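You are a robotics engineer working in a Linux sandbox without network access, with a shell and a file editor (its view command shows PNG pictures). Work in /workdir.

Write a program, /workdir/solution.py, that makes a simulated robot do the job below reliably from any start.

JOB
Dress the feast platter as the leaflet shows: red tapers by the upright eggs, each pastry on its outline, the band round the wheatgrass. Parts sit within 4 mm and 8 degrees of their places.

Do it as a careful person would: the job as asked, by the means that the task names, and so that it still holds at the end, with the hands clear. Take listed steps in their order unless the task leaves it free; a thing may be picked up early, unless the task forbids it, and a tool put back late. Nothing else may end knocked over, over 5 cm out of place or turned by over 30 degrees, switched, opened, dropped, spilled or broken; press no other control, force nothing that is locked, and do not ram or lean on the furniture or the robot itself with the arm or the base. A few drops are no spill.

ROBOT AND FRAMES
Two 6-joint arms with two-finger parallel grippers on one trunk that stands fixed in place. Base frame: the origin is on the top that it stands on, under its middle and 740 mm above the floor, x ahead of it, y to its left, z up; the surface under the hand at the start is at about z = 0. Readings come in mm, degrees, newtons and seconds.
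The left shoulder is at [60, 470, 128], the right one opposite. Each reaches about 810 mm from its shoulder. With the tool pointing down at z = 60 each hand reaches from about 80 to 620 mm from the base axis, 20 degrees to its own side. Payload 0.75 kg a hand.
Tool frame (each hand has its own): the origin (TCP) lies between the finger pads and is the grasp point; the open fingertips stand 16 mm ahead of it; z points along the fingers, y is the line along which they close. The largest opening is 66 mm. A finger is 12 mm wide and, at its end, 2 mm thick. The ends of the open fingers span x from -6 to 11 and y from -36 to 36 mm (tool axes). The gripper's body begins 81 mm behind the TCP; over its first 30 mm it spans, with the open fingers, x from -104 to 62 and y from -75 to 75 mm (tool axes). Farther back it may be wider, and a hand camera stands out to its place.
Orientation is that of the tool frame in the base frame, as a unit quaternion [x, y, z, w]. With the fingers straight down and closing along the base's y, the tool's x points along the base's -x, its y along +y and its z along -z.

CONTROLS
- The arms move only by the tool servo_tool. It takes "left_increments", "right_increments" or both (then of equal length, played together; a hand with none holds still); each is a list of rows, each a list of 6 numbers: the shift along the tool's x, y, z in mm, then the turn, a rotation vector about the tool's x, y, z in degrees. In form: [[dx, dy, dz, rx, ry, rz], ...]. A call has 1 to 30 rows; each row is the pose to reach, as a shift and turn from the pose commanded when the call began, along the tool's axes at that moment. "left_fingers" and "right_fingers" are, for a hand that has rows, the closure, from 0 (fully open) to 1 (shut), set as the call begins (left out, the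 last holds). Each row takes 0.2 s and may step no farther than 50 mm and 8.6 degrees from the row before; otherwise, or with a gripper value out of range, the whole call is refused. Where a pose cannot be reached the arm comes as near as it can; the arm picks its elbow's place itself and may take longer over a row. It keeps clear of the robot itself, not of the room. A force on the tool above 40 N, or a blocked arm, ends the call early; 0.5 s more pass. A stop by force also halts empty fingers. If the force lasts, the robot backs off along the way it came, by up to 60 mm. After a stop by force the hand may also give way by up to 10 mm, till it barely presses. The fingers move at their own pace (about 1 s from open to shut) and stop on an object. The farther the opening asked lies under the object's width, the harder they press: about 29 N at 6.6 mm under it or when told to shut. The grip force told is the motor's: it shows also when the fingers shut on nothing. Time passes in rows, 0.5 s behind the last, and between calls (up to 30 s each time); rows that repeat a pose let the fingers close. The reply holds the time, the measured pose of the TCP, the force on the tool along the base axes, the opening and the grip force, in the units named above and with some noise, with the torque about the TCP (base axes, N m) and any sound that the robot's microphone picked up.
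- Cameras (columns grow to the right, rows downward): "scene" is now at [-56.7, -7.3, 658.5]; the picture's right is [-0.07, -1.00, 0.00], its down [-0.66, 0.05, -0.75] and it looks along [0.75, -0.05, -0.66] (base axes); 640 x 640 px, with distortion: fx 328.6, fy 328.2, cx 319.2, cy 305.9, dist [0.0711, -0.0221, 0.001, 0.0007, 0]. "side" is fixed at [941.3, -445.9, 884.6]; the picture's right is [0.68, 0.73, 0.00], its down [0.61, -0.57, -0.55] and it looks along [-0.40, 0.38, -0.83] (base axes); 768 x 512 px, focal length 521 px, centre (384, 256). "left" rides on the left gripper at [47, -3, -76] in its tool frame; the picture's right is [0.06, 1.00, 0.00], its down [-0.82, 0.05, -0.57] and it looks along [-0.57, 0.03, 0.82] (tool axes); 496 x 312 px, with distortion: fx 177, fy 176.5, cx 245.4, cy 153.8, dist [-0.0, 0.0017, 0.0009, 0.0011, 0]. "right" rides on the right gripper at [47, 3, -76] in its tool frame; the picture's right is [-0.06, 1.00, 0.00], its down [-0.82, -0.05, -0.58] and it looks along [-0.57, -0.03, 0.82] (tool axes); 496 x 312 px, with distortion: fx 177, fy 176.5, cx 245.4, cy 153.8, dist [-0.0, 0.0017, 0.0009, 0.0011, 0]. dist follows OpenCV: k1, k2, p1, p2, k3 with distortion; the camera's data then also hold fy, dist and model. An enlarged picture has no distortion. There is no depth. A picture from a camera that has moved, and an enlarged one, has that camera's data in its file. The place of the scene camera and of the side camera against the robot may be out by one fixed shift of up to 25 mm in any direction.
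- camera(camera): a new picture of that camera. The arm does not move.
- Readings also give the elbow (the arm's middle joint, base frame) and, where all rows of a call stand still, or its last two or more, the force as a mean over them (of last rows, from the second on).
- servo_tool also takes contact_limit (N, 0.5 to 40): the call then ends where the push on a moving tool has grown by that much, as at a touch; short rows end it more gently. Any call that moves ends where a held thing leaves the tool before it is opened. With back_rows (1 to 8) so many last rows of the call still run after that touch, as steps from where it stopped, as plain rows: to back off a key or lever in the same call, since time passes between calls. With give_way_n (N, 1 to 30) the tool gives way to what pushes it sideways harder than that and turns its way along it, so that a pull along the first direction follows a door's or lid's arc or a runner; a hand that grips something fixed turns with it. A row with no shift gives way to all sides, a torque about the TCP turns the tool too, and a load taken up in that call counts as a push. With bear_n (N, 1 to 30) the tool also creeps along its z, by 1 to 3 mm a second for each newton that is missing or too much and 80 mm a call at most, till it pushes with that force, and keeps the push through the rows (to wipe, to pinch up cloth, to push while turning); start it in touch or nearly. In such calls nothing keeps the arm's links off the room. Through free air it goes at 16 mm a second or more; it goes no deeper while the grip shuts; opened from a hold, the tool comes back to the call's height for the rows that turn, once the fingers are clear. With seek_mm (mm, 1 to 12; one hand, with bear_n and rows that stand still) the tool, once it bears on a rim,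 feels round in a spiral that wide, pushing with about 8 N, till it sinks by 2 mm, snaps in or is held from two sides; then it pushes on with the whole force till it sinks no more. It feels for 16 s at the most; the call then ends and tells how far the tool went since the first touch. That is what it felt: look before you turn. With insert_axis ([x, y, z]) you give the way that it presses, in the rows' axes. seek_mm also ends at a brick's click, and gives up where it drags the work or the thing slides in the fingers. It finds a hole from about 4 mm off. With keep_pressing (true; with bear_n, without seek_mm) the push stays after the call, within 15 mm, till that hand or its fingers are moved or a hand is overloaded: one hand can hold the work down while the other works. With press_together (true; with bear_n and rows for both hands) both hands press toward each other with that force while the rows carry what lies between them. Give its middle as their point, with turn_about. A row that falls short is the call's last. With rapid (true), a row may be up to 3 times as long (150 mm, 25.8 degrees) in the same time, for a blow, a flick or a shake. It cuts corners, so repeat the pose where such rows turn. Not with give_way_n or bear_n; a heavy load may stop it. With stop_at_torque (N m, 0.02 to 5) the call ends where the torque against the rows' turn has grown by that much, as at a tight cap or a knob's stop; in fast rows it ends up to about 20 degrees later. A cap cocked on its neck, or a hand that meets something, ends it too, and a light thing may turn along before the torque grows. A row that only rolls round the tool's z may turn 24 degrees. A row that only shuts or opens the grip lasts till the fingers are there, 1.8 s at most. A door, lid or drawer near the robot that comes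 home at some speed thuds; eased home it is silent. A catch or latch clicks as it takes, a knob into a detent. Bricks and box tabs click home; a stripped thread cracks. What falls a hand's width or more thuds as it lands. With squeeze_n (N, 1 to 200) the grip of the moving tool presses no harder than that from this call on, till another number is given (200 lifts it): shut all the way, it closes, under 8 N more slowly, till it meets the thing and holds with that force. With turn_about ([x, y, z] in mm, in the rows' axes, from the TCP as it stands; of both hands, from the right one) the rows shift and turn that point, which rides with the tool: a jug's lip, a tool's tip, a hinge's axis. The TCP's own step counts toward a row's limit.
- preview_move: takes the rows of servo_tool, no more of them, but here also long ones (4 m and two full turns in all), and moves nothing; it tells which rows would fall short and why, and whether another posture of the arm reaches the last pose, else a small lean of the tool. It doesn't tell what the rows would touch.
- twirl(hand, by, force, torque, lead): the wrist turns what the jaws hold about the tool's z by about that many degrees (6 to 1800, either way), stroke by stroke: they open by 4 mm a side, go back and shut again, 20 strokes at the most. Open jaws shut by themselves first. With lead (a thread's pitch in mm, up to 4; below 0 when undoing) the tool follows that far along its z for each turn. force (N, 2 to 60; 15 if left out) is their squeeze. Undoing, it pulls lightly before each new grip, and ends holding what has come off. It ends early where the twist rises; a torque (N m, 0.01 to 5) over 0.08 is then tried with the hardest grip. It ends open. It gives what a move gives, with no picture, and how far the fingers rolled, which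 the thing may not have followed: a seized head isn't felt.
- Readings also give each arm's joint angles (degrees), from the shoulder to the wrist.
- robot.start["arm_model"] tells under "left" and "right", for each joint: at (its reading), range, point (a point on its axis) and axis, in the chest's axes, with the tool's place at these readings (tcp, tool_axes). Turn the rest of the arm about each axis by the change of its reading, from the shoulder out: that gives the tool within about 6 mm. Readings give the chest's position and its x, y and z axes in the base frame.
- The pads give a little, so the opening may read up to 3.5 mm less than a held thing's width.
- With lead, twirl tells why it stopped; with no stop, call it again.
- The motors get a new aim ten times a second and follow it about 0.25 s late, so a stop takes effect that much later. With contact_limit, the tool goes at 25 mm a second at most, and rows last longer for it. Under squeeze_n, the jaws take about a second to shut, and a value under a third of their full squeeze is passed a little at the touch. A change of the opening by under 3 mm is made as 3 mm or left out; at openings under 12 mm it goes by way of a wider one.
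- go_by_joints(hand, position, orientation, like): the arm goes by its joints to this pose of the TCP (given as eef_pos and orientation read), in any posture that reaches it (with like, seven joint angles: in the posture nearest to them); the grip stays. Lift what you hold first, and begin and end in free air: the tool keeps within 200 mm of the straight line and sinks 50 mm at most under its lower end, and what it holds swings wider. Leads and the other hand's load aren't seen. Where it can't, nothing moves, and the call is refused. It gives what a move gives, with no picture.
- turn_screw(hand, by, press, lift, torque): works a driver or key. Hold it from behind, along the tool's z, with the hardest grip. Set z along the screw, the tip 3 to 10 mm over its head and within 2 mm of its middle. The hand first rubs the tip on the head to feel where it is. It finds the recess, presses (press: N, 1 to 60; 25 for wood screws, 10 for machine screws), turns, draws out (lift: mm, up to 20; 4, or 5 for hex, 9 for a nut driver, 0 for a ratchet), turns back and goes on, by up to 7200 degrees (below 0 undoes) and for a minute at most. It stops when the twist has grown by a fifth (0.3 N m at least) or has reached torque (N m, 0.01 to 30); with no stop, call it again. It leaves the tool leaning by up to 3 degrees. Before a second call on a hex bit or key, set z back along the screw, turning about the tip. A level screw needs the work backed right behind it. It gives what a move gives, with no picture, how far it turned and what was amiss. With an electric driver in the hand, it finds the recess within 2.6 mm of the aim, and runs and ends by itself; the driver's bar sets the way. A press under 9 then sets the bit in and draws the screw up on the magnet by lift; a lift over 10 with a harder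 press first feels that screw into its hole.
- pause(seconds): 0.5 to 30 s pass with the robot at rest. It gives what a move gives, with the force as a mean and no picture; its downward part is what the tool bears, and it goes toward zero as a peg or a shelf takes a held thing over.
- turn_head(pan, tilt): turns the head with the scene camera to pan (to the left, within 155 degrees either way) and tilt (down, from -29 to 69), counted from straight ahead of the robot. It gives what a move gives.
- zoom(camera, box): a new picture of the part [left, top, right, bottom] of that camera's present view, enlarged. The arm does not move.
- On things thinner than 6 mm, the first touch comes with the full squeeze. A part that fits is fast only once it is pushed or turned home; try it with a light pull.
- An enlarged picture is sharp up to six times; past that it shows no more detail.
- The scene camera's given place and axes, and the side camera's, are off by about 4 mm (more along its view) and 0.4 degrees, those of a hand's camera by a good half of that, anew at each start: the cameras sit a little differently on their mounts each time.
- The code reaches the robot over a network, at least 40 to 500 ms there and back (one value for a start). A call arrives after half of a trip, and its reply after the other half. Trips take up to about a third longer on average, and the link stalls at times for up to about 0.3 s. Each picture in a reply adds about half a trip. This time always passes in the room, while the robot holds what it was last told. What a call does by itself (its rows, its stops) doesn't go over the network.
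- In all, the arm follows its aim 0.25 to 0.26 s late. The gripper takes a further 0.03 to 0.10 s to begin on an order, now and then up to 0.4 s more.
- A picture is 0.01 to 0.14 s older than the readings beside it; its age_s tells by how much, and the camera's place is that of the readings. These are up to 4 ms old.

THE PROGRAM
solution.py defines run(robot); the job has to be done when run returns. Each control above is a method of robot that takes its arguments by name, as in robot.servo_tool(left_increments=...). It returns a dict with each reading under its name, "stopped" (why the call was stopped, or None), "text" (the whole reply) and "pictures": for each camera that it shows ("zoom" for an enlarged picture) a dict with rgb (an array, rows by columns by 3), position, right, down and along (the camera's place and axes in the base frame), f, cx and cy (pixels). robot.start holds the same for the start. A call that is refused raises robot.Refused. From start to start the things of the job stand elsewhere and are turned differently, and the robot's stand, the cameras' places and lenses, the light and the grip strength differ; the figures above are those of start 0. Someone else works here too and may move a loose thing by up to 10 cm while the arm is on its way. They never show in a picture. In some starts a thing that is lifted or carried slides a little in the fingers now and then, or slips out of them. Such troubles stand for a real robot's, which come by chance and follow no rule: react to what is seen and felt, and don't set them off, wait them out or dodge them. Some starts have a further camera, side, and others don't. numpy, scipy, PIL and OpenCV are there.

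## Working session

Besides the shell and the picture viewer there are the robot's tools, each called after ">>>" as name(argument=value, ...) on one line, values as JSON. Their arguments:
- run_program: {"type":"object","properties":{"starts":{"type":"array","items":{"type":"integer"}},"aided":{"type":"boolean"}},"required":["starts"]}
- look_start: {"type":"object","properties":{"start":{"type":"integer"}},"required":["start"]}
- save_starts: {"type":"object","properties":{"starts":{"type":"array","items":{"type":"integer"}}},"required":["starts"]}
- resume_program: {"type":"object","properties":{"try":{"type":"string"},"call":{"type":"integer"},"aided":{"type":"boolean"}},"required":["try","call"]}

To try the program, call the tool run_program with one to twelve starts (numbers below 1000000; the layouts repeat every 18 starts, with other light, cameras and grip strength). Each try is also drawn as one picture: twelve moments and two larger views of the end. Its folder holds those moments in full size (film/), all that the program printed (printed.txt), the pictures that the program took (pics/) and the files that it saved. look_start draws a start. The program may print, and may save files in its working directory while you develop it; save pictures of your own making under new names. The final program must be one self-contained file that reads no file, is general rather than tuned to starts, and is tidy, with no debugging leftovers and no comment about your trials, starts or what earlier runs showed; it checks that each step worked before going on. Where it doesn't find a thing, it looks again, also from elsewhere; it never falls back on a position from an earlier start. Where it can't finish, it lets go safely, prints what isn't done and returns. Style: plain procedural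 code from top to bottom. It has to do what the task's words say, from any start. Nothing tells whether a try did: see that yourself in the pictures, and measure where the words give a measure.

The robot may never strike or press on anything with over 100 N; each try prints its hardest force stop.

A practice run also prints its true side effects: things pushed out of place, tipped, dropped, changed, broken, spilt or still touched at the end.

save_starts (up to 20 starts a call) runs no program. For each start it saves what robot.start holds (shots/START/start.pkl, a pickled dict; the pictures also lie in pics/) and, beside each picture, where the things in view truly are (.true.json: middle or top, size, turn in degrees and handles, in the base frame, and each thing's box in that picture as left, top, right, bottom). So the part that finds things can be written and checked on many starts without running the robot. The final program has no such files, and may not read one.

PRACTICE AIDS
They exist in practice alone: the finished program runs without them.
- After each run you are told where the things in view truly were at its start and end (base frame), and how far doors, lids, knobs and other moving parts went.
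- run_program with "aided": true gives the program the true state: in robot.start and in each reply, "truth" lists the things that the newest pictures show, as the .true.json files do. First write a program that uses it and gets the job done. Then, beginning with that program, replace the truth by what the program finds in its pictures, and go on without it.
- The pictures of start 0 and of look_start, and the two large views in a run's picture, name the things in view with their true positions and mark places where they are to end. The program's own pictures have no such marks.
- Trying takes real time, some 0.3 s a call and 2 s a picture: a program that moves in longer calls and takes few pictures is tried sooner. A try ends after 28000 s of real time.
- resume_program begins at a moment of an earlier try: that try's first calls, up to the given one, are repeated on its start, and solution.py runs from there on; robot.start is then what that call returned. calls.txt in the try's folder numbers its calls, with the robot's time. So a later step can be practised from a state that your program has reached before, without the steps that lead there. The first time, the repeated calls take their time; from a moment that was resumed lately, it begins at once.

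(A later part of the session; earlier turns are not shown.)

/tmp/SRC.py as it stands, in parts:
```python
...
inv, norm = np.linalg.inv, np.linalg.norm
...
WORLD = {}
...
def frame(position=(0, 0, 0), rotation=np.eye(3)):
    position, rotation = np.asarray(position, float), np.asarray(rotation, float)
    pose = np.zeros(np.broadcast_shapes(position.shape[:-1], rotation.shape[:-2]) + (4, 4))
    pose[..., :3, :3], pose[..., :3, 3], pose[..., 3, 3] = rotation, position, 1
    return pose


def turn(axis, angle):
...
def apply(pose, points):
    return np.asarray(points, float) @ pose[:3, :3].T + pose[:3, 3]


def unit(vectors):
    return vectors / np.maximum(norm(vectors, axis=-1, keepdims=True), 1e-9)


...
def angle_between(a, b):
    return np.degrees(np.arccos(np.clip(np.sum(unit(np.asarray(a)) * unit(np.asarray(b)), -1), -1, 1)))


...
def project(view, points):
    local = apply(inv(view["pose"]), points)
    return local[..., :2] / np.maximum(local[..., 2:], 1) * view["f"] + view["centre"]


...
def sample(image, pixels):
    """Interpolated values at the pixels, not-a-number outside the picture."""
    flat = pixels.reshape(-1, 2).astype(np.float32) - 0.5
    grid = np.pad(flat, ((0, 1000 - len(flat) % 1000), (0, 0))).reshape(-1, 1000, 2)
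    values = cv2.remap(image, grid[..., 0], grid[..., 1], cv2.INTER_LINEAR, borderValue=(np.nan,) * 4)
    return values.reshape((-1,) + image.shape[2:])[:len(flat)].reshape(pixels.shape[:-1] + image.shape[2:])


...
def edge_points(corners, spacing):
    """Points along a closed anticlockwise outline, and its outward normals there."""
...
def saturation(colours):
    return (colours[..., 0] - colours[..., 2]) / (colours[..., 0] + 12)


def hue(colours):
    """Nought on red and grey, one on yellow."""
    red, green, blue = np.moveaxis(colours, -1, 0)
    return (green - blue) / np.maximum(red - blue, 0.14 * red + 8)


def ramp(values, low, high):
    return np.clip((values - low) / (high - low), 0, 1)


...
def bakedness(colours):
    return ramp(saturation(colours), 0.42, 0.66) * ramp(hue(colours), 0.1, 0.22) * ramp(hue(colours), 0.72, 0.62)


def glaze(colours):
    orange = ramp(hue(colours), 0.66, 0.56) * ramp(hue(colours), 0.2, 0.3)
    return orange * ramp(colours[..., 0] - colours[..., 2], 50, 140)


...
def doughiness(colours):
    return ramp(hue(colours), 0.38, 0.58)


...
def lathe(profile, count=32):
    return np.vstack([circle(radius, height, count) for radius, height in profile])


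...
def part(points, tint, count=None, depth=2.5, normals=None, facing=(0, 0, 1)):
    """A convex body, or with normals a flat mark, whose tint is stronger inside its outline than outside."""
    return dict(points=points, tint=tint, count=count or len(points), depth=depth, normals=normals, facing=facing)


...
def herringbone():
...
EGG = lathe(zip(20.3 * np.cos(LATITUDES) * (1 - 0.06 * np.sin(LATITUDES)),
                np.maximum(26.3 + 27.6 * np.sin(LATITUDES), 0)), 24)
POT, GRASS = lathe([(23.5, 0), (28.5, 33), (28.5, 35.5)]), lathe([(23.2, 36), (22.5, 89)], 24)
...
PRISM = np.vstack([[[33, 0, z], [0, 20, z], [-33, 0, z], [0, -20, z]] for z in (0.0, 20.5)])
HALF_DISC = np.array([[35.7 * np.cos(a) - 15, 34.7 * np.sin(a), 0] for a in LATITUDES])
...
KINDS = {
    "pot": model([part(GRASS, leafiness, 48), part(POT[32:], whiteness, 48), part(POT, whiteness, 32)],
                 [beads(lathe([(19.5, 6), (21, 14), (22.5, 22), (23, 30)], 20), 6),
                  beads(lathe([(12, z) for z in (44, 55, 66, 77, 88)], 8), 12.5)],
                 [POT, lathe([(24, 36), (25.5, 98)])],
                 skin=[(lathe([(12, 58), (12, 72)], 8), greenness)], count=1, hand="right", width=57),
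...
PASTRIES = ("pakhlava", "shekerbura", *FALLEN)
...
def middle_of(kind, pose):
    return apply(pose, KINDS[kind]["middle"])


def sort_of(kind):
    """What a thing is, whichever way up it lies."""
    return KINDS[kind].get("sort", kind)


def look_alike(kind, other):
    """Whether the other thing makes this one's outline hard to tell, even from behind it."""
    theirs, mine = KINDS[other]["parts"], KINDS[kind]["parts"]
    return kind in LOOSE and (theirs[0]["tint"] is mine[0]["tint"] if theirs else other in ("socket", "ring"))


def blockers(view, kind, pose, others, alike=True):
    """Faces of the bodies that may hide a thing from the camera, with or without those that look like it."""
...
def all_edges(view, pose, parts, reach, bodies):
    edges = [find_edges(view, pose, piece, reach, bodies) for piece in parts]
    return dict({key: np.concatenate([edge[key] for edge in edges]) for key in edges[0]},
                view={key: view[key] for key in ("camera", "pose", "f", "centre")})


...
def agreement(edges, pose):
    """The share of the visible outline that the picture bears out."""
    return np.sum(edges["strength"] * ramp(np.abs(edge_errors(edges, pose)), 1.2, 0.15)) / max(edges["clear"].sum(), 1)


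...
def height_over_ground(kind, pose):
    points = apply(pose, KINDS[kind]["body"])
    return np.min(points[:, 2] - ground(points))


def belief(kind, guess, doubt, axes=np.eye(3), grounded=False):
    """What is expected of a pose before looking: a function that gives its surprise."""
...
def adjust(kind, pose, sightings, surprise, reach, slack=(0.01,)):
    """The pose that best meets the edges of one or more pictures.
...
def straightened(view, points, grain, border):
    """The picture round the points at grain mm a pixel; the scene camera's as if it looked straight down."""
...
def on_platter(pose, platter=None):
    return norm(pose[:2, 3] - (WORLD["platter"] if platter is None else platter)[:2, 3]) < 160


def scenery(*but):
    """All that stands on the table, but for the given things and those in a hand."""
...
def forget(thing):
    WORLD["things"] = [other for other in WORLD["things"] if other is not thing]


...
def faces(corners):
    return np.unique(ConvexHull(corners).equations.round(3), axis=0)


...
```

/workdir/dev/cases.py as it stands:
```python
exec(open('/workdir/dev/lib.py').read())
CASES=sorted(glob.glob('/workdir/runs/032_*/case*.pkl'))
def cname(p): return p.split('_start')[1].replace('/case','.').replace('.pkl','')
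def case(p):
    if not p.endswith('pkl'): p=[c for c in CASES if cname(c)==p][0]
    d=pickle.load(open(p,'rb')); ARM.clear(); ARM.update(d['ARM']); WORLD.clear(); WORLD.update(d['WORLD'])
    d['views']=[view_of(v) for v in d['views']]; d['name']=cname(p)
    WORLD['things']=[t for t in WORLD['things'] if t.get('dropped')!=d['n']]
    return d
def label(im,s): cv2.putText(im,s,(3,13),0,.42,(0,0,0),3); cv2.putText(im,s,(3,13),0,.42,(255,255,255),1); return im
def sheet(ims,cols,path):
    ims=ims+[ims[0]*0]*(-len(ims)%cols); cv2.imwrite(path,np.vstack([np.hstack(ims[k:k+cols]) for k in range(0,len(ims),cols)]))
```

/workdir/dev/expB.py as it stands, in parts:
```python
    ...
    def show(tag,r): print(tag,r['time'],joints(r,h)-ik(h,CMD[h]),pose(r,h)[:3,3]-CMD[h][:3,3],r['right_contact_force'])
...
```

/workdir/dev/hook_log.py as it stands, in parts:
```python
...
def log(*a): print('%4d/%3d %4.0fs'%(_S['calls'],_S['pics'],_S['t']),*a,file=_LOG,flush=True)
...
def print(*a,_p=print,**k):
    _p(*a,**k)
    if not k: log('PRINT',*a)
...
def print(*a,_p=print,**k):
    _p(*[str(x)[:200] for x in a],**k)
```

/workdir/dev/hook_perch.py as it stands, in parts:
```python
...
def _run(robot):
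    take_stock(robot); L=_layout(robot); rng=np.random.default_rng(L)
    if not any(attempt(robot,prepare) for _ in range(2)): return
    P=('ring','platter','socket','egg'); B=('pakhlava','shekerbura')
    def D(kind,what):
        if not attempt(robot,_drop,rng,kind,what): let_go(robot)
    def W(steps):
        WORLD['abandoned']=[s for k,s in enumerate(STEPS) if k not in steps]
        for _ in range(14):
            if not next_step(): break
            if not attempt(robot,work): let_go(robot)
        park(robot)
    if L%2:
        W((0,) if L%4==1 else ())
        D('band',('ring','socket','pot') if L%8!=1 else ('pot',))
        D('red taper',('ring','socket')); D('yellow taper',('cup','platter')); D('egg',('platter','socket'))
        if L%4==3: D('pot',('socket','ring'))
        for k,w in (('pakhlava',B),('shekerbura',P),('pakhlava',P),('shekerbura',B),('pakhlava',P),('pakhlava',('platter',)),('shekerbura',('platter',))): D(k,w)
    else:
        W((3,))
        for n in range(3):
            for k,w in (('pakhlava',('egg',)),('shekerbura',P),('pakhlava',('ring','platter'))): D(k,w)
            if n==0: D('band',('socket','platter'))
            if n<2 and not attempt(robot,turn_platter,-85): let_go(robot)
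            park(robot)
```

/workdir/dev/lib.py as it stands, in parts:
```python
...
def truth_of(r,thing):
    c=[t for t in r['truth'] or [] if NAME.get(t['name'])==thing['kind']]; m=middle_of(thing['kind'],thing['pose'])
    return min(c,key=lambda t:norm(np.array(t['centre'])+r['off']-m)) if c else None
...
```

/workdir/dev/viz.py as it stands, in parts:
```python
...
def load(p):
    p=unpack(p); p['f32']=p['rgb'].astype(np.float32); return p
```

View /tmp/pakhlava.png

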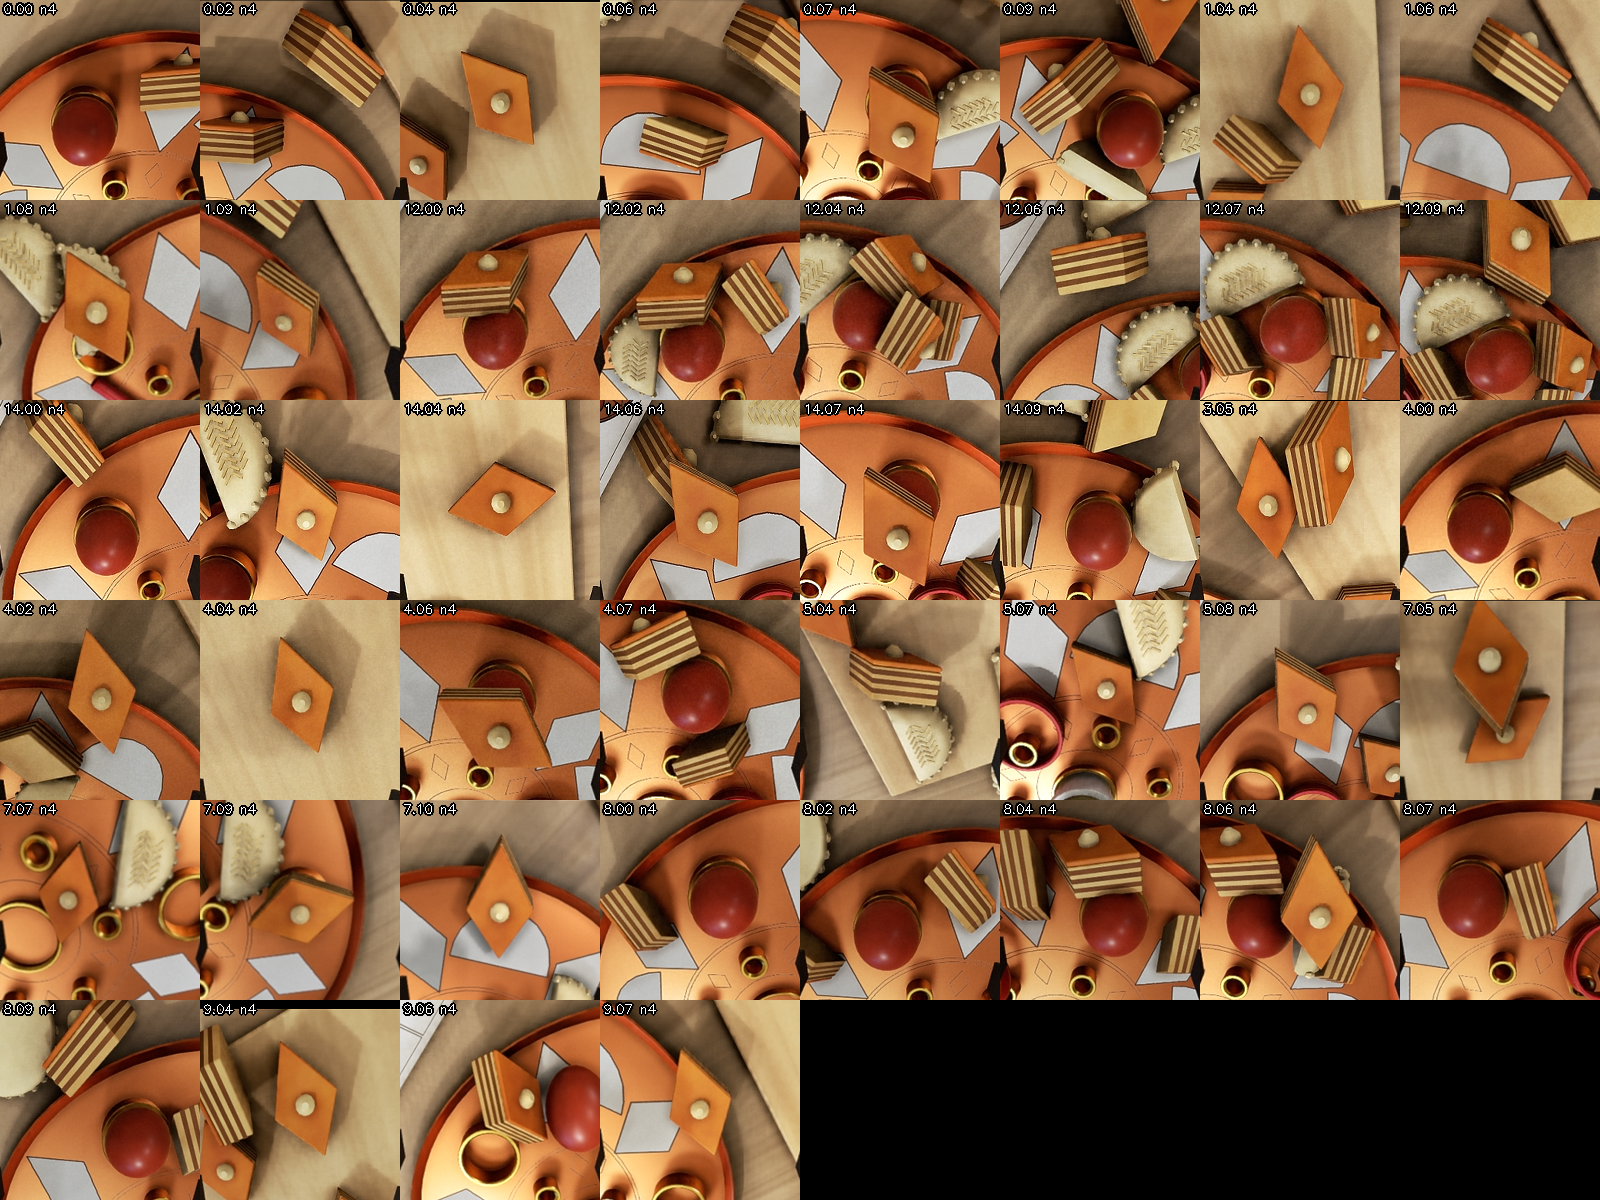

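View /tmp/shekerbura.png

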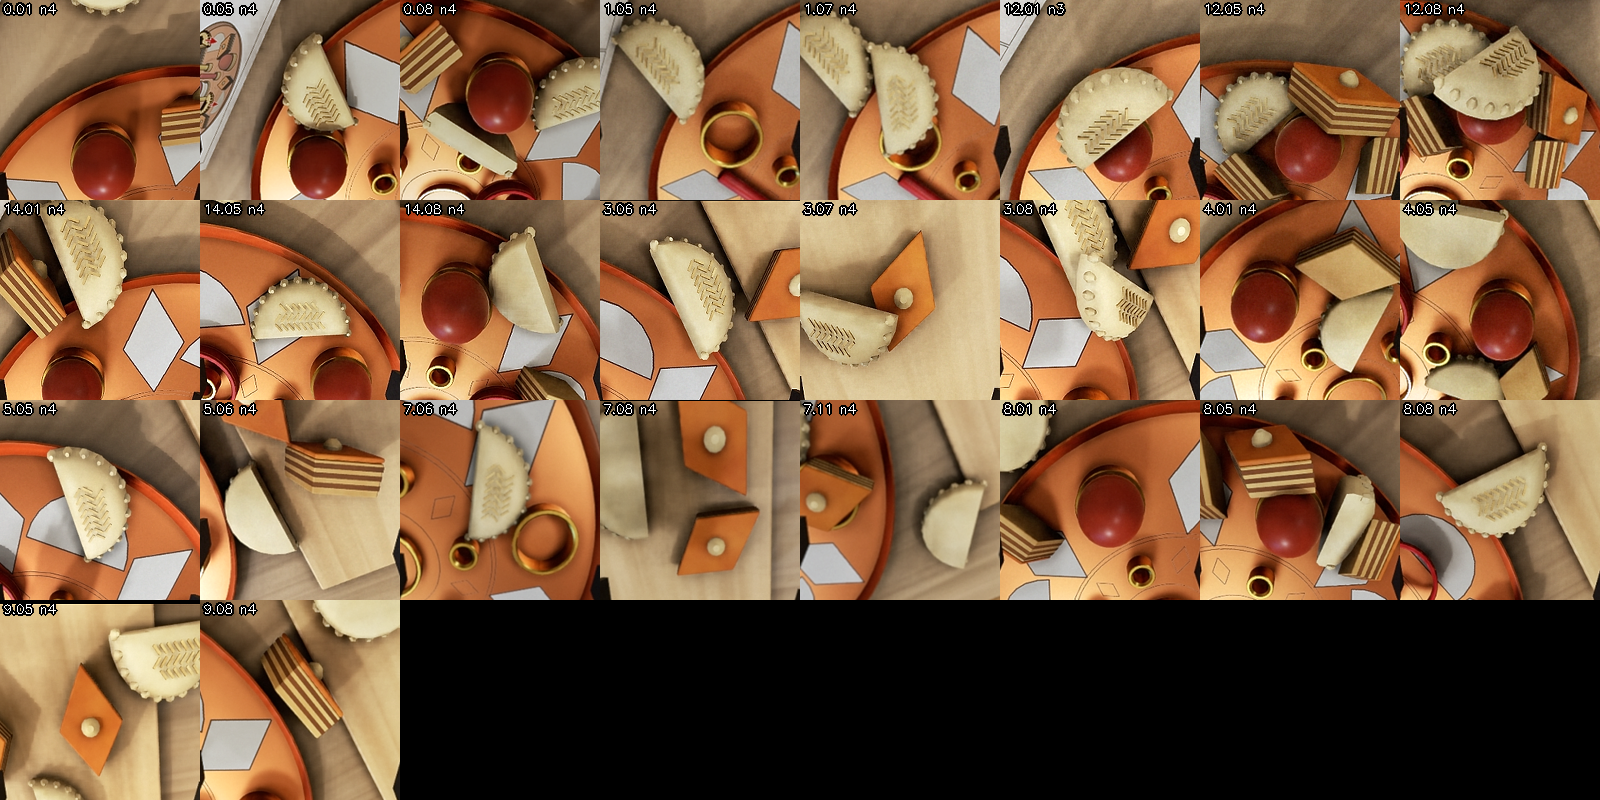

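View /tmp/other.png

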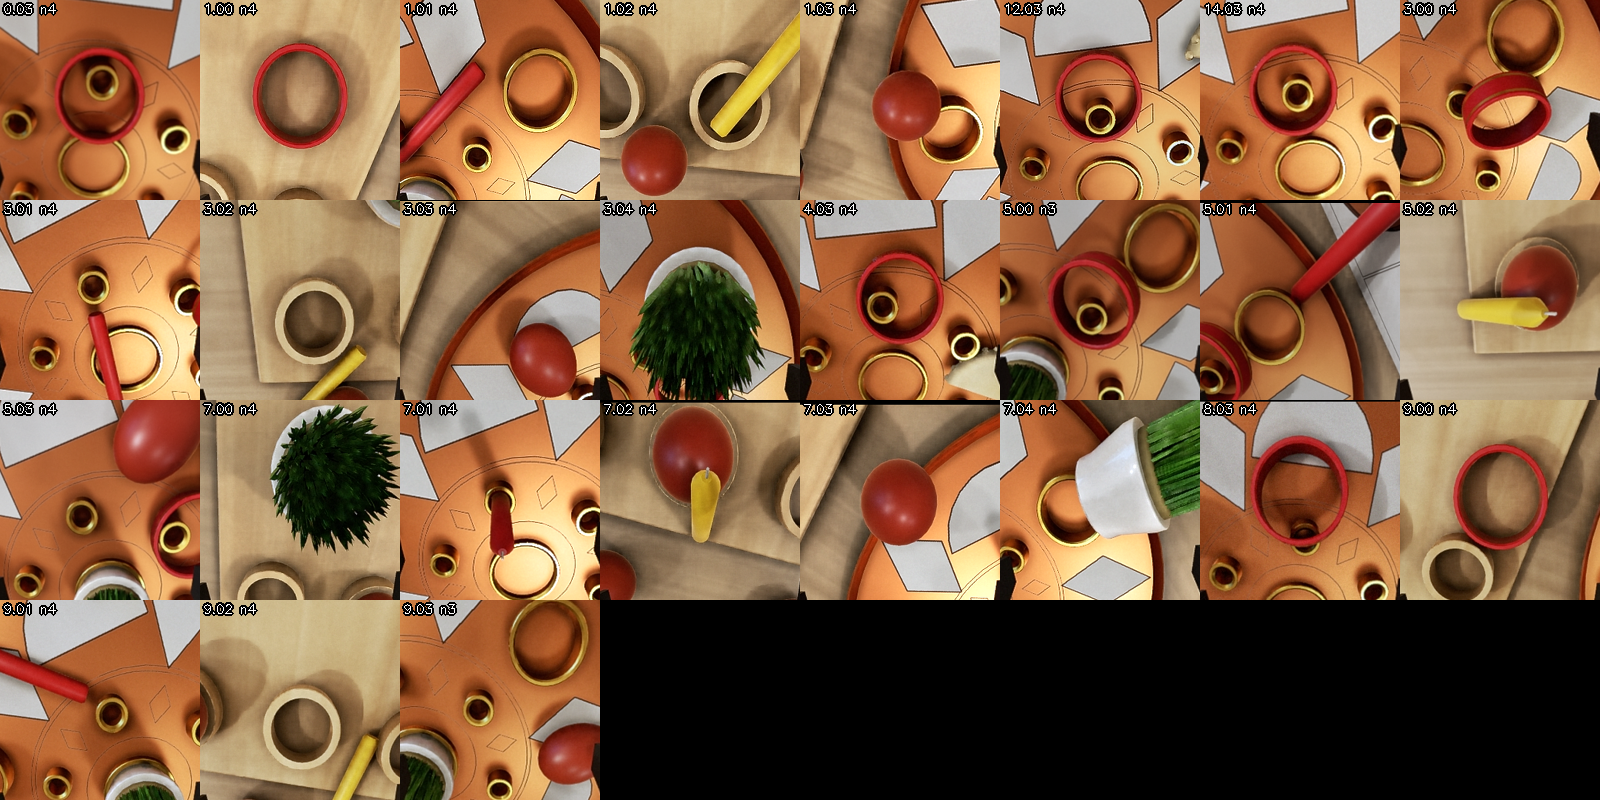

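```bash
cd /workdir && cat > /tmp/a.py <<'EOF'
exec(open('/workdir/dev/cases.py').read())
ims=[]
for n in ('4.00','12.02','7.09','1.04','8.05'):
    d=case(n); print([v['image'].shape for v in d['views']],[round(v['f']/norm(d['place']-v['pose'][:3,3]),2) for v in d['views']])
    for v in (d['views'][1],d['views'][-1]):
        im=show(v,[],[*d['place'][:2],20],80,160); c=im[...,::-1].astype(np.float32)
        g=np.log(c[...,1]+8); hp=cv2.GaussianBlur(g,(0,0),.5)-cv2.GaussianBlur(g,(0,0),1.8)
        k=np.ones((5,5),np.uint8); st=cv2.morphologyEx(g,cv2.MORPH_CLOSE,k)-cv2.morphologyEx(g,cv2.MORPH_OPEN,k); st=cv2.morphologyEx(st,cv2.MORPH_OPEN,k)
        ims+=[im]+[cv2.cvtColor(np.uint8(np.clip(t,0,1)*255),cv2.COLOR_GRAY2BGR) for t in (bakedness(c),glaze(c),doughiness(c),st*2)]
sheet(ims,10,'/tmp/a.png')
EOF
python3 /tmp/a.py
```

```text
[(312, 496, 3), (312, 496, 3), (312, 496, 3), (640, 640, 3)] [np.float64(2.13), np.float64(1.74), np.float64(1.62), np.float64(2.59)]
[(312, 496, 3), (312, 496, 3), (312, 496, 3), (640, 640, 3)] [np.float64(2.3), np.float64(1.62), np.float64(1.7), np.float64(2.14)]
[(312, 496, 3), (312, 496, 3), (312, 496, 3), (640, 640, 3)] [np.float64(1.85), np.float64(1.56), np.float64(1.49), np.float64(1.98)]
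[(312, 496, 3), (312, 496, 3), (312, 496, 3), (640, 640, 3)] [np.float64(2.22), np.float64(1.69), np.float64(1.83), np.float64(2.04)]
[(312, 496, 3), (312, 496, 3), (312, 496, 3), (640, 640, 3)] [np.float64(2.42), np.float64(1.67), np.float64(1.74), np.float64(2.53)]
```

View /tmp/a.png

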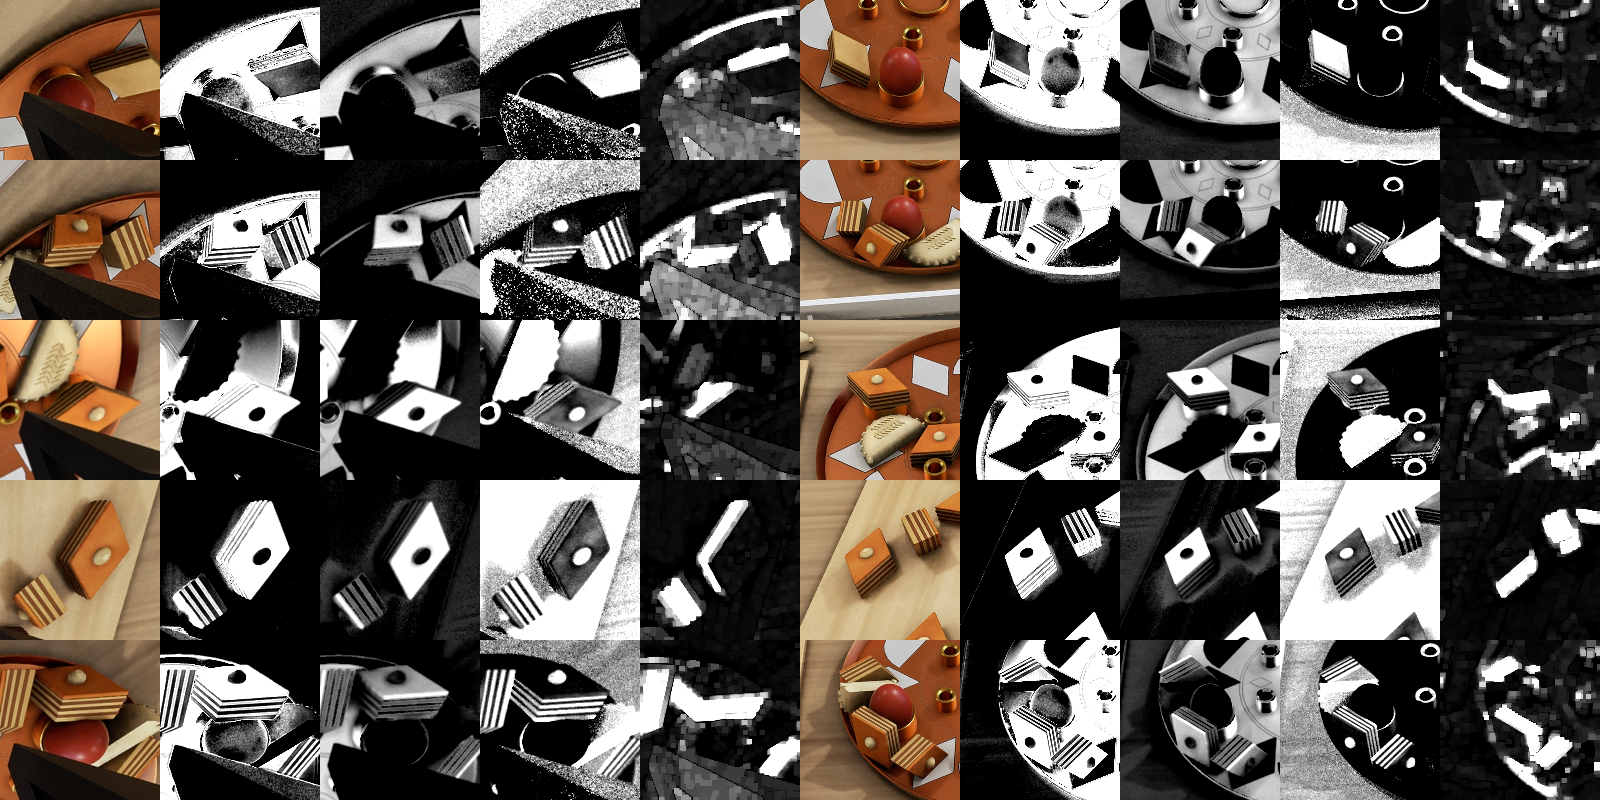

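```bash
cd /workdir && cat > /tmp/a.py <<'EOF'
exec(open('/workdir/dev/cases.py').read())
ims=[]
for n in ('3.07','5.06','7.11','9.05','8.08','14.08','0.05','1.07'):
    d=case(n)
    for v in (d['views'][0],d['views'][-1]):
        im=show(v,[],[*d['place'][:2],20],80,160); c=cv2.GaussianBlur(im[...,::-1].astype(np.float32),(0,0),.8)
        g=np.log(c[...,1]+30)
        k=np.ones((5,5),np.uint8); st=cv2.morphologyEx(g,cv2.MORPH_CLOSE,k)-cv2.morphologyEx(g,cv2.MORPH_OPEN,k); st=cv2.morphologyEx(st,cv2.MORPH_OPEN,k)
        J=lambda t:cv2.applyColorMap(np.uint8(np.clip(t,0,1)*255),cv2.COLORMAP_JET)
        ims+=[im,J((hue(c)-.4)/.5),J(saturation(c)),J((c[...,1]/(c[...,0]+1)-.6)/.4),J(st*3)]
sheet(ims,10,'/tmp/a.png')
EOF
python3 /tmp/a.py
```

```text
(no output)
```

View /tmp/a.png

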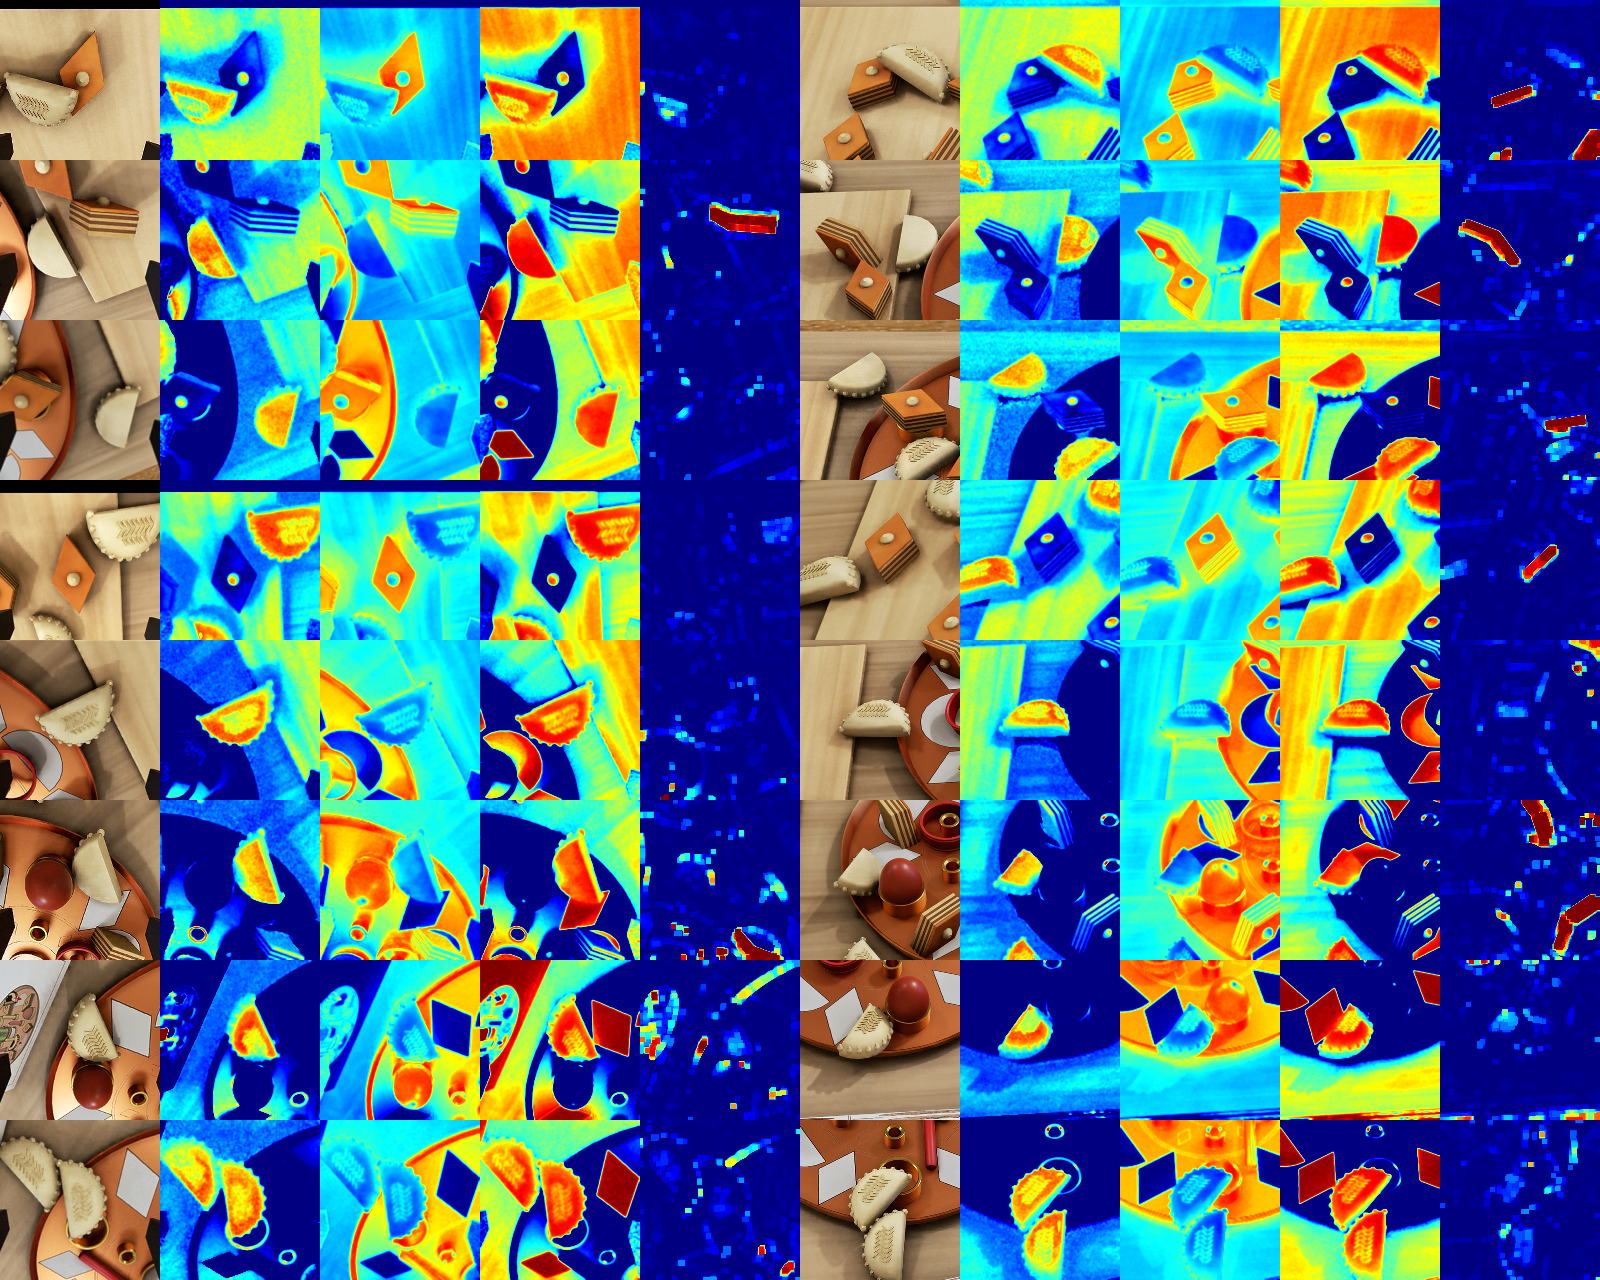

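```bash
cd /workdir && cat > dev/hunt1.py <<'EOF'
def stripiness(image):
    shade, patch = np.log(image[..., 1] + 25), np.ones((5, 5), np.uint8)
    swing = cv2.morphologyEx(shade, cv2.MORPH_CLOSE, patch) - cv2.morphologyEx(shade, cv2.MORPH_OPEN, patch)
    return ramp(cv2.morphologyEx(swing, cv2.MORPH_OPEN, patch), 0.1, 0.3)

def dough(colours):
    return ramp(hue(colours), 0.55, 0.75) * ramp(saturation(colours), 0.7, 0.55) * ramp(colours[..., 0], 40, 80)

def coat(corners, tint, low=-1.0, high=1.0, side=1, weight=1.0):
    planes, size = faces(corners), np.ptp(corners, axis=0)
    points = corners.min(0) + size * (np.outer(np.arange(int(size.prod() * weight / 100)), [0.81917, 0.67104, 0.5497]) % 1)
    depths = points @ planes[:, :3].T + planes[:, 3]
    normals, depth = planes[depths.argmax(1), :3], depths.max(1)
    keep = (np.abs(depth + 1) < 1) & (low <= normals[:, 2]) & (normals[:, 2] <= high)
    return (points - depth[:, None] * normals)[keep], side * normals[keep], tint

NUT=lathe([(5.2, 21.5), (5.7, 24), (2, 27.5)], 12)
COATS={'pakhlava':[coat(PRISM,stripiness,-.5,.5),coat(PRISM,glaze,.5),coat(PRISM,doughiness,-1,-.5,weight=.6),coat(NUT,paleness,-.5,weight=4)],
 'shekerbura':[coat(KINDS['shekerbura']['body'],dough)],
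 'band':[coat(KINDS['band']['body'],redness,-.5,.5,s) for s in (1,-1)],
 'egg':[coat(EGG,redness)],'red taper':[coat(KINDS['red taper']['body'],redness)],'yellow taper':[coat(KINDS['red taper']['body'],yellowness)],
 'pot':[coat(POT,whiteness,-1,.5),coat(GRASS,greenness,-.5)]}
def face(corners,tint,facing,spacing=5):
    p,n=edge_points(corners,spacing); return part(p,tint,None,2.5,n,facing)
def all_layers():
    edges = list(itertools.product(range(-15, 16, 10), enumerate((3.6, 6.5, 9, 11.6, 13.9, 16.6))))
    normals = np.array([[0,0,k % 2 * 2 - 1.] for _, (k, _) in edges])
    return [part(np.array([middle + np.cross([0, 0, step], facing) + [0, 0, z] for step, (_, z) in edges]),darkness,None,1.1,-normals*SGN,facing) for middle, facing in zip(*edge_points(PRISM[:4], 38))]
SGN=-1
ROUND={'pakhlava':[part(PRISM,bakedness,40),face(PRISM[4:],glaze,(0,0,1)),face(PRISM[:4],creaminess,(0,0,-1)),part(NUT,paleness,16),*all_layers()],
 'shekerbura':[herringbone(),part(KINDS['shekerbura']['body'],creaminess,48),part(KINDS['shekerbura']['body'],doughiness,48),face(HALF_DISC[::2]*.95,lightness,(0,0,-1),3)]}

def orientations(kind, step):
    count = int(41253 / step ** 2)
    tilts, ways = np.degrees(np.arccos(1 - 2 * np.arange(count) / count)), np.arange(count) * 137.508
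    axes = (turn("z", ways) @ turn("y", tilts))[:count // 2 + 1 if kind == "band" else count]
    return (axes[:, None] @ turn("z", np.arange(0, {"pakhlava": 180, "shekerbura": 360}.get(kind, 1), step))).reshape(-1, 4, 4)

def evidence(view, kind, tint, grid):
    small = straightened(view, grid[::grid.shape[0] - 1, ::grid.shape[1] - 1, ::grid.shape[2] - 1].reshape(-1, 3), 1.0, 0)
    known = np.float32(np.isfinite(small["image"][..., 0]))
    for other in WORLD["things"]:
        if sort_of(other["kind"]) == kind or tint is redness and look_alike(kind, other["kind"]):
            cv2.fillConvexPoly(known, cv2.convexHull(np.int32(project(small, apply(other["pose"], KINDS[other["kind"]]["body"])))), 0)
    values = np.float32(tint(np.nan_to_num(small["image"]))) * known
    usual = cv2.GaussianBlur(values, (0, 0), 22) / (cv2.GaussianBlur(known, (0, 0), 22) + 0.01)
    return np.nan_to_num(sample(cv2.GaussianBlur((values - np.maximum(usual + 0.05, 0.35)) * known, (0, 0), 1.5), project(small, grid)))

def rough_hunt(views, kind, place, G=4.0):
    reach = int(KINDS[kind]["radius"] / G) + 2
    ticks = [np.arange(-n - reach, n + reach + 1) * G for n in (25, 25, 13 if kind=='band' else 9)]
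    grid = np.stack(np.meshgrid(*ticks, indexing="ij"), -1) + [*place[:2], 6+ticks[2][-reach-1]]
    inner = grid[reach:-reach, reach:-reach, reach:-reach]
    ways = KINDS[kind]["hulls"][0][:, :3]
    shown = np.float32([np.maximum(unit(view["pose"][:3, 3] - grid[:, :, [len(ticks[2]) // 2]]) @ ways.T, 0) for view in views])
    windows = [sliding_window_view(np.einsum("vxyzn,vxyz->nzxy", shown, [evidence(view, kind, tint, grid) for view in views]).copy(), np.roll(inner.shape[:3],1), (1, 2, 3))
               for _, _, tint in COATS[kind]]
    found = []
    for pose in orientations(kind, 20 if kind in PASTRIES else 9) @ frame(-KINDS[kind]["middle"]):
        score = np.zeros(np.roll(inner.shape[:3],1), np.float32)
        for (points, normals, _), window in zip(COATS[kind], windows):
            for way, (x, y, z) in zip(np.argmax(normals @ pose[:3, :3].T @ ways.T, 1), np.int32(np.round(apply(pose, points) / G)) + reach):
                score += window[way, z, x, y]
        score[inner[0, 0, :, 2] + apply(pose, KINDS[kind]["body"])[:, 2].min() < -3] = -99
        z, x, y = np.unravel_index(np.argmax(score), score.shape)
        found.append((score[z, x, y], frame(inner[x, y, z]) @ pose))
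    return sorted(found, key=lambda item: -item[0])

def fit_freely(views, kind, pose, parts, others):
    bodies = [blockers(view, kind, pose, others) for view in views]
    for reach in (6, 4, 2.5, 1.5, 1.2):
        edges = [all_edges(view, pose, parts, reach, its) for view, its in zip(views, bodies)]
        pose = adjust(kind, pose, edges, belief(kind, pose, [4, 4, 4, 8, 8, 8]), reach, [0.5] * len(views))
    clear = [its["clear"].sum() + 0.01 for its in edges]
    return dict(kind=kind, pose=pose, agreement=np.average([agreement(its, pose) for its in edges], weights=clear), edges=edges, each=[agreement(its, pose) for its in edges], clear=clear)
EOF
cat > dev/t_hunt.py <<'EOF'
exec(open('/workdir/dev/cases.py').read()); exec(open('/workdir/dev/hunt1.py').read())
print({k:[len(c[0]) for c in v] for k,v in COATS.items()})
FOUND=pickle.load(open('/tmp/found.pkl','rb')) if os.path.exists('/tmp/found.pkl') else {}
ims=[]
for p in CASES:
    n=cname(p)
    if not any(n==a or n.split('.')[0]==a for a in sys.argv[2:]): continue
    d=case(p); kind=d['kind']; s=n.split('.')[0]
    for t in list(WORLD['things']):
        if 'dropped' in t:
            f=FOUND.get('%s.%02d'%(s,t['dropped']))
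            if f is None or f['agreement']<.25: forget(t)
            else: t['pose']=WORLD['platter']@inv(f['platter'])@f['pose'] if on_platter(f['pose'],f['platter']) else f['pose']
    t0=time.time(); rough=rough_hunt(d['views'],kind,d['place']); t1=time.time()
    fits=[fit_freely(d['views'],kind,pose,ROUND.get(kind,KINDS[kind]['parts']),scenery()) for _,pose in rough[:8]]
    k=int(np.argmax([f['agreement'] for f in fits])); b=fits[k]; tr=truth_of(d,b); m=middle_of(kind,b['pose'])
    e=m-tr['centre']-d['off'] if tr else [99]
    print(n,kind[:4],'%.0f+%.0fs'%(t1-t0,time.time()-t1),'score %.0f'%rough[0][0],'k',k,'a %.2f'%b['agreement'],np.int32(np.array([f['agreement'] for f in fits])*100),np.int32(np.array(b['each'])*100),'tilt %.0f'%angle_between(b['pose'][:3,2],[0,0,1]),'h %.1f'%height_over_ground(kind,b['pose']),(e,tr['tilt']) if norm(e)<40 else '',flush=True)
    FOUND[n]=dict(pose=b['pose'],agreement=b['agreement'],platter=WORLD['platter'],kind=kind)
    for j in (0,-1): ims.append(label(show(d['views'][j],[b],m,55,200),n+' %.2f'%b['agreement']))
old=pickle.load(open('/tmp/found.pkl','rb')) if os.path.exists('/tmp/found.pkl') else {}
old.update({n:v for n,v in FOUND.items() if any(n==a or n.split('.')[0]==a for a in sys.argv[2:])}); pickle.dump(old,open('/tmp/found.pkl','wb'))
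sheet(ims,8,'/tmp/%s.png'%sys.argv[1])
EOF
rm -f /tmp/found.pkl; export OMP_NUM_THREADS=1 OPENBLAS_NUM_THREADS=1; python3 dev/t_hunt.py a 0 1 > /tmp/a.txt 2>&1 & python3 dev/t_hunt.py b 4 7 > /tmp/b.txt 2>&1; wait; cat /tmp/a.txt /tmp/b.txt
```

```text
{'pakhlava': [51, 24, 17, 10], 'shekerbura': [119], 'band': [51, 51], 'egg': [116], 'red taper': [54], 'yellow taper': [54], 'pot': [147, 171]}
0.00 pakh 3+3s score 36 k 7 a 0.30 [20 17 24 22 15 20 18 29] [38 22 37 21] tilt 75 h -7.0 
0.01 shek 5+2s score 34 k 6 a 0.40 [34 18 16 36 28 26 39 10] [38 40 31 56] tilt 168 h -4.6 
0.02 pakh 3+3s score 48 k 4 a 0.36 [33 28 24 18 35 20 21 26] [44 36 18 42] tilt 95 h -1.4 (array([-0.3, -0.9, -0.4]), 90)
0.03 band 2+2s score 40 k 6 a 0.46 [26 33 23 26 45 45 46 27] [55 33 41 51] tilt 10 h 0.6 (array([-0.2, -0.1,  0.9]), 9)
0.04 pakh 3+3s score 48 k 4 a 0.79 [79 79 79 78 79 34 78 79] [94 69 65 90] tilt 1 h 0.1 
0.05 shek 5+2s score 42 k 2 a 0.32 [27 29 31 16 16 17 28 19] [21 65  8 52] tilt 121 h -3.5 
0.06 pakh 3+3s score 46 k 0 a 0.40 [39 25 26 26 26 25 27 22] [45 52 25 41] tilt 80 h -3.2 (array([ 1.2, -0.5, -0.8]), 90)
0.07 pakh 3+3s score 27 k 4 a 0.62 [62 62 62 62 62 61 62 14] [56 62 62 66] tilt 1 h 52.9 (array([-0.5, -0.2, -3.3]), 0)
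0.08 shek 5+3s score 4 k 2 a 0.33 [25 30 33 23 21 28 21 31] [27  0  0 35] tilt 109 h -8.2 
0.09 pakh 3+3s score 48 k 6 a 0.75 [56 20 23 22 74 23 74 25] [68 77 72 79] tilt 17 h 0.1 (array([ 0.2, -1.4, -3.7]), 17)
1.00 band 2+2s score 37 k 3 a 0.61 [60 59 60 60 59 60 60 60] [67 56 51 69] tilt 1 h -0.3 (array([-0.2,  0.1, -0.2]), 0)
1.01 red  1+2s score 31 k 4 a 0.32 [30 29 31 31 31 29 31 30] [32 18 33 42] tilt 91 h -2.8 (array([-0.4,  0.4, -2.6]), 90)
1.02 yell 1+2s score 23 k 0 a 0.49 [49 43 43 42 43 42 48 48] [71 74 62  1] tilt 96 h 16.0 (array([4.1, 2.1, 0.5]), 96)
1.03 egg 2+2s score 45 k 5 a 0.36 [35 35 35 36 34 36 34 35] [20 11 70 41] tilt 91 h 7.3 (array([ 8.4, -1.7, -6.5]), 18)
1.04 pakh 3+3s score 35 k 4 a 0.58 [17 18 18 58 58 21 25 24] [58 48 56 68] tilt 90 h -1.0 (array([-1.4,  2.9, -0.8]), 90)
1.05 shek 5+2s score 55 k 0 a 0.28 [27 17 27 25 15 18 17 14] [32 23 23 27] tilt 131 h -3.3 
1.06 pakh 3+3s score 51 k 1 a 0.51 [33 51 25 51 42 35 18 19] [52 42 43 69] tilt 90 h -0.7 (array([ 1.2, -3. , -0.5]), 90)
1.07 shek 5+2s score 46 k 0 a 0.46 [46 33 46 24 18 27 27 23] [38 45 62 43] tilt 150 h 6.1 
1.08 pakh 3+3s score 38 k 4 a 0.71 [70 70 70 70 70 70 70 70] [66 61 79 72] tilt 12 h 37.1 (array([ 0.9, -0.2, -3.4]), 12)
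1.09 pakh 3+3s score 45 k 2 a 0.61 [60 60 61 39 21 41 36 39] [52 52 63 73] tilt 24 h -0.1 (array([-0.1,  1.1, -3. ]), 24)
{'pakhlava': [51, 24, 17, 10], 'shekerbura': [119], 'band': [51, 51], 'egg': [116], 'red taper': [54], 'yellow taper': [54], 'pot': [147, 171]}
4.00 pakh 3+3s score 36 k 7 a 0.54 [39 53 24 53 32 27 22 53] [55 46 50 60] tilt 160 h 0.6 
4.01 shek 5+2s score 24 k 3 a 0.42 [15 13 30 42 29 28 30 12] [28 43 41 54] tilt 94 h -4.5 
4.02 pakh 3+3s score 50 k 4 a 0.68 [68 68 68 68 68 41 45 68] [65 68 63 76] tilt 1 h 11.9 (array([ 0.8,  0.3, -3.6]), 0)
4.03 band 2+2s score 39 k 0 a 0.41 [40 39 10  9 39 39 39 40] [54 25 39 41] tilt 1 h 0.5 (array([0.5, 1. , 0.4]), 0)
4.04 pakh 3+3s score 52 k 3 a 0.81 [80 80 80 80 80 80 66 80] [92 82 68 86] tilt 1 h 0.0 
4.05 shek 5+2s score 59 k 5 a 0.40 [17 23 16 18 25 39 17 15] [52 38 33 33] tilt 172 h -4.1 
4.06 pakh 3+3s score 41 k 3 a 0.63 [63 63 63 63 48 36 63 63] [55 50 65 71] tilt 1 h 54.5 (array([ 0.2, -0. , -3.9]), 1)
4.07 pakh 3+3s score 36 k 1 a 0.48 [27 48 27 33 17 25 18 21] [63 45 41 38] tilt 90 h -0.6 (array([ 3.8, -0.3, -0.4]), 90)
7.00 band 2+2s score 1 k 4 a 0.30 [ 3  3  3  3 29  0  0  0] [ 0  0  0 29] tilt 48 h 84.8 
7.01 red  1+2s score 12 k 0 a 0.85 [85 73 49 75 85 75 82 82] [ 91 100  99  74] tilt 179 h -5.1 (array([ 0.9, -0.7, -6.3]), 0)
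7.02 yell 1+2s score 16 k 0 a 0.63 [63 54 62 63 54 53 60 54] [57 60 70 64] tilt 25 h -0.7 (array([ 1. , -0.9, -1.8]), 26)
7.03 egg 2+1s score 49 k 3 a 0.70 [32 31 30 69 69 32 68 62] [79 57 61 79] tilt 179 h 9.2 (array([ 0.8, -0.1, -3.1]), 0)
7.04 pot 5+2s score 126 k 2 a 0.41 [40 40 40 40 22 40 27 36] [34 43 43 56] tilt 73 h 9.2 (array([ 0.3, -0.3, -0.3]), 74)
7.05 pakh 3+3s score 30 k 0 a 0.73 [73 73 73 73 21 61 73 73] [77 74 61 81] tilt 28 h 0.3 (array([ 1.2, -0.3, -3.1]), 29)
7.06 shek 6+3s score 57 k 4 a 0.54 [39 24 24 26 54 53 35 53] [53 59 49 54] tilt 175 h -7.9 
7.07 pakh 3+3s score 27 k 1 a 0.55 [55 55 49 55 55 55 55 40] [37 53 56 69] tilt 0 h -0.2 (array([ 0.8, -0.5, -3.8]), 0)
7.08 shek 5+2s score 33 k 0 a 0.25 [24 12 11 14  8 11 10 12] [16 31 16 34] tilt 169 h -6.1 
7.09 pakh 3+3s score 39 k 3 a 0.53 [49 49 49 52 52 51 32 35] [17 73 81 62] tilt 6 h 18.4 
7.10 pakh 3+3s score 44 k 3 a 0.63 [62 62 62 62 61 34 62 25] [59 55 64 71] tilt 16 h -0.3 (array([ 0.1,  0.7, -3.2]), 16)
7.11 shek 5+2s score 30 k 7 a 0.43 [14 15 13 23 22 15 15 43] [40 46 39 47] tilt 162 h -2.0 
```

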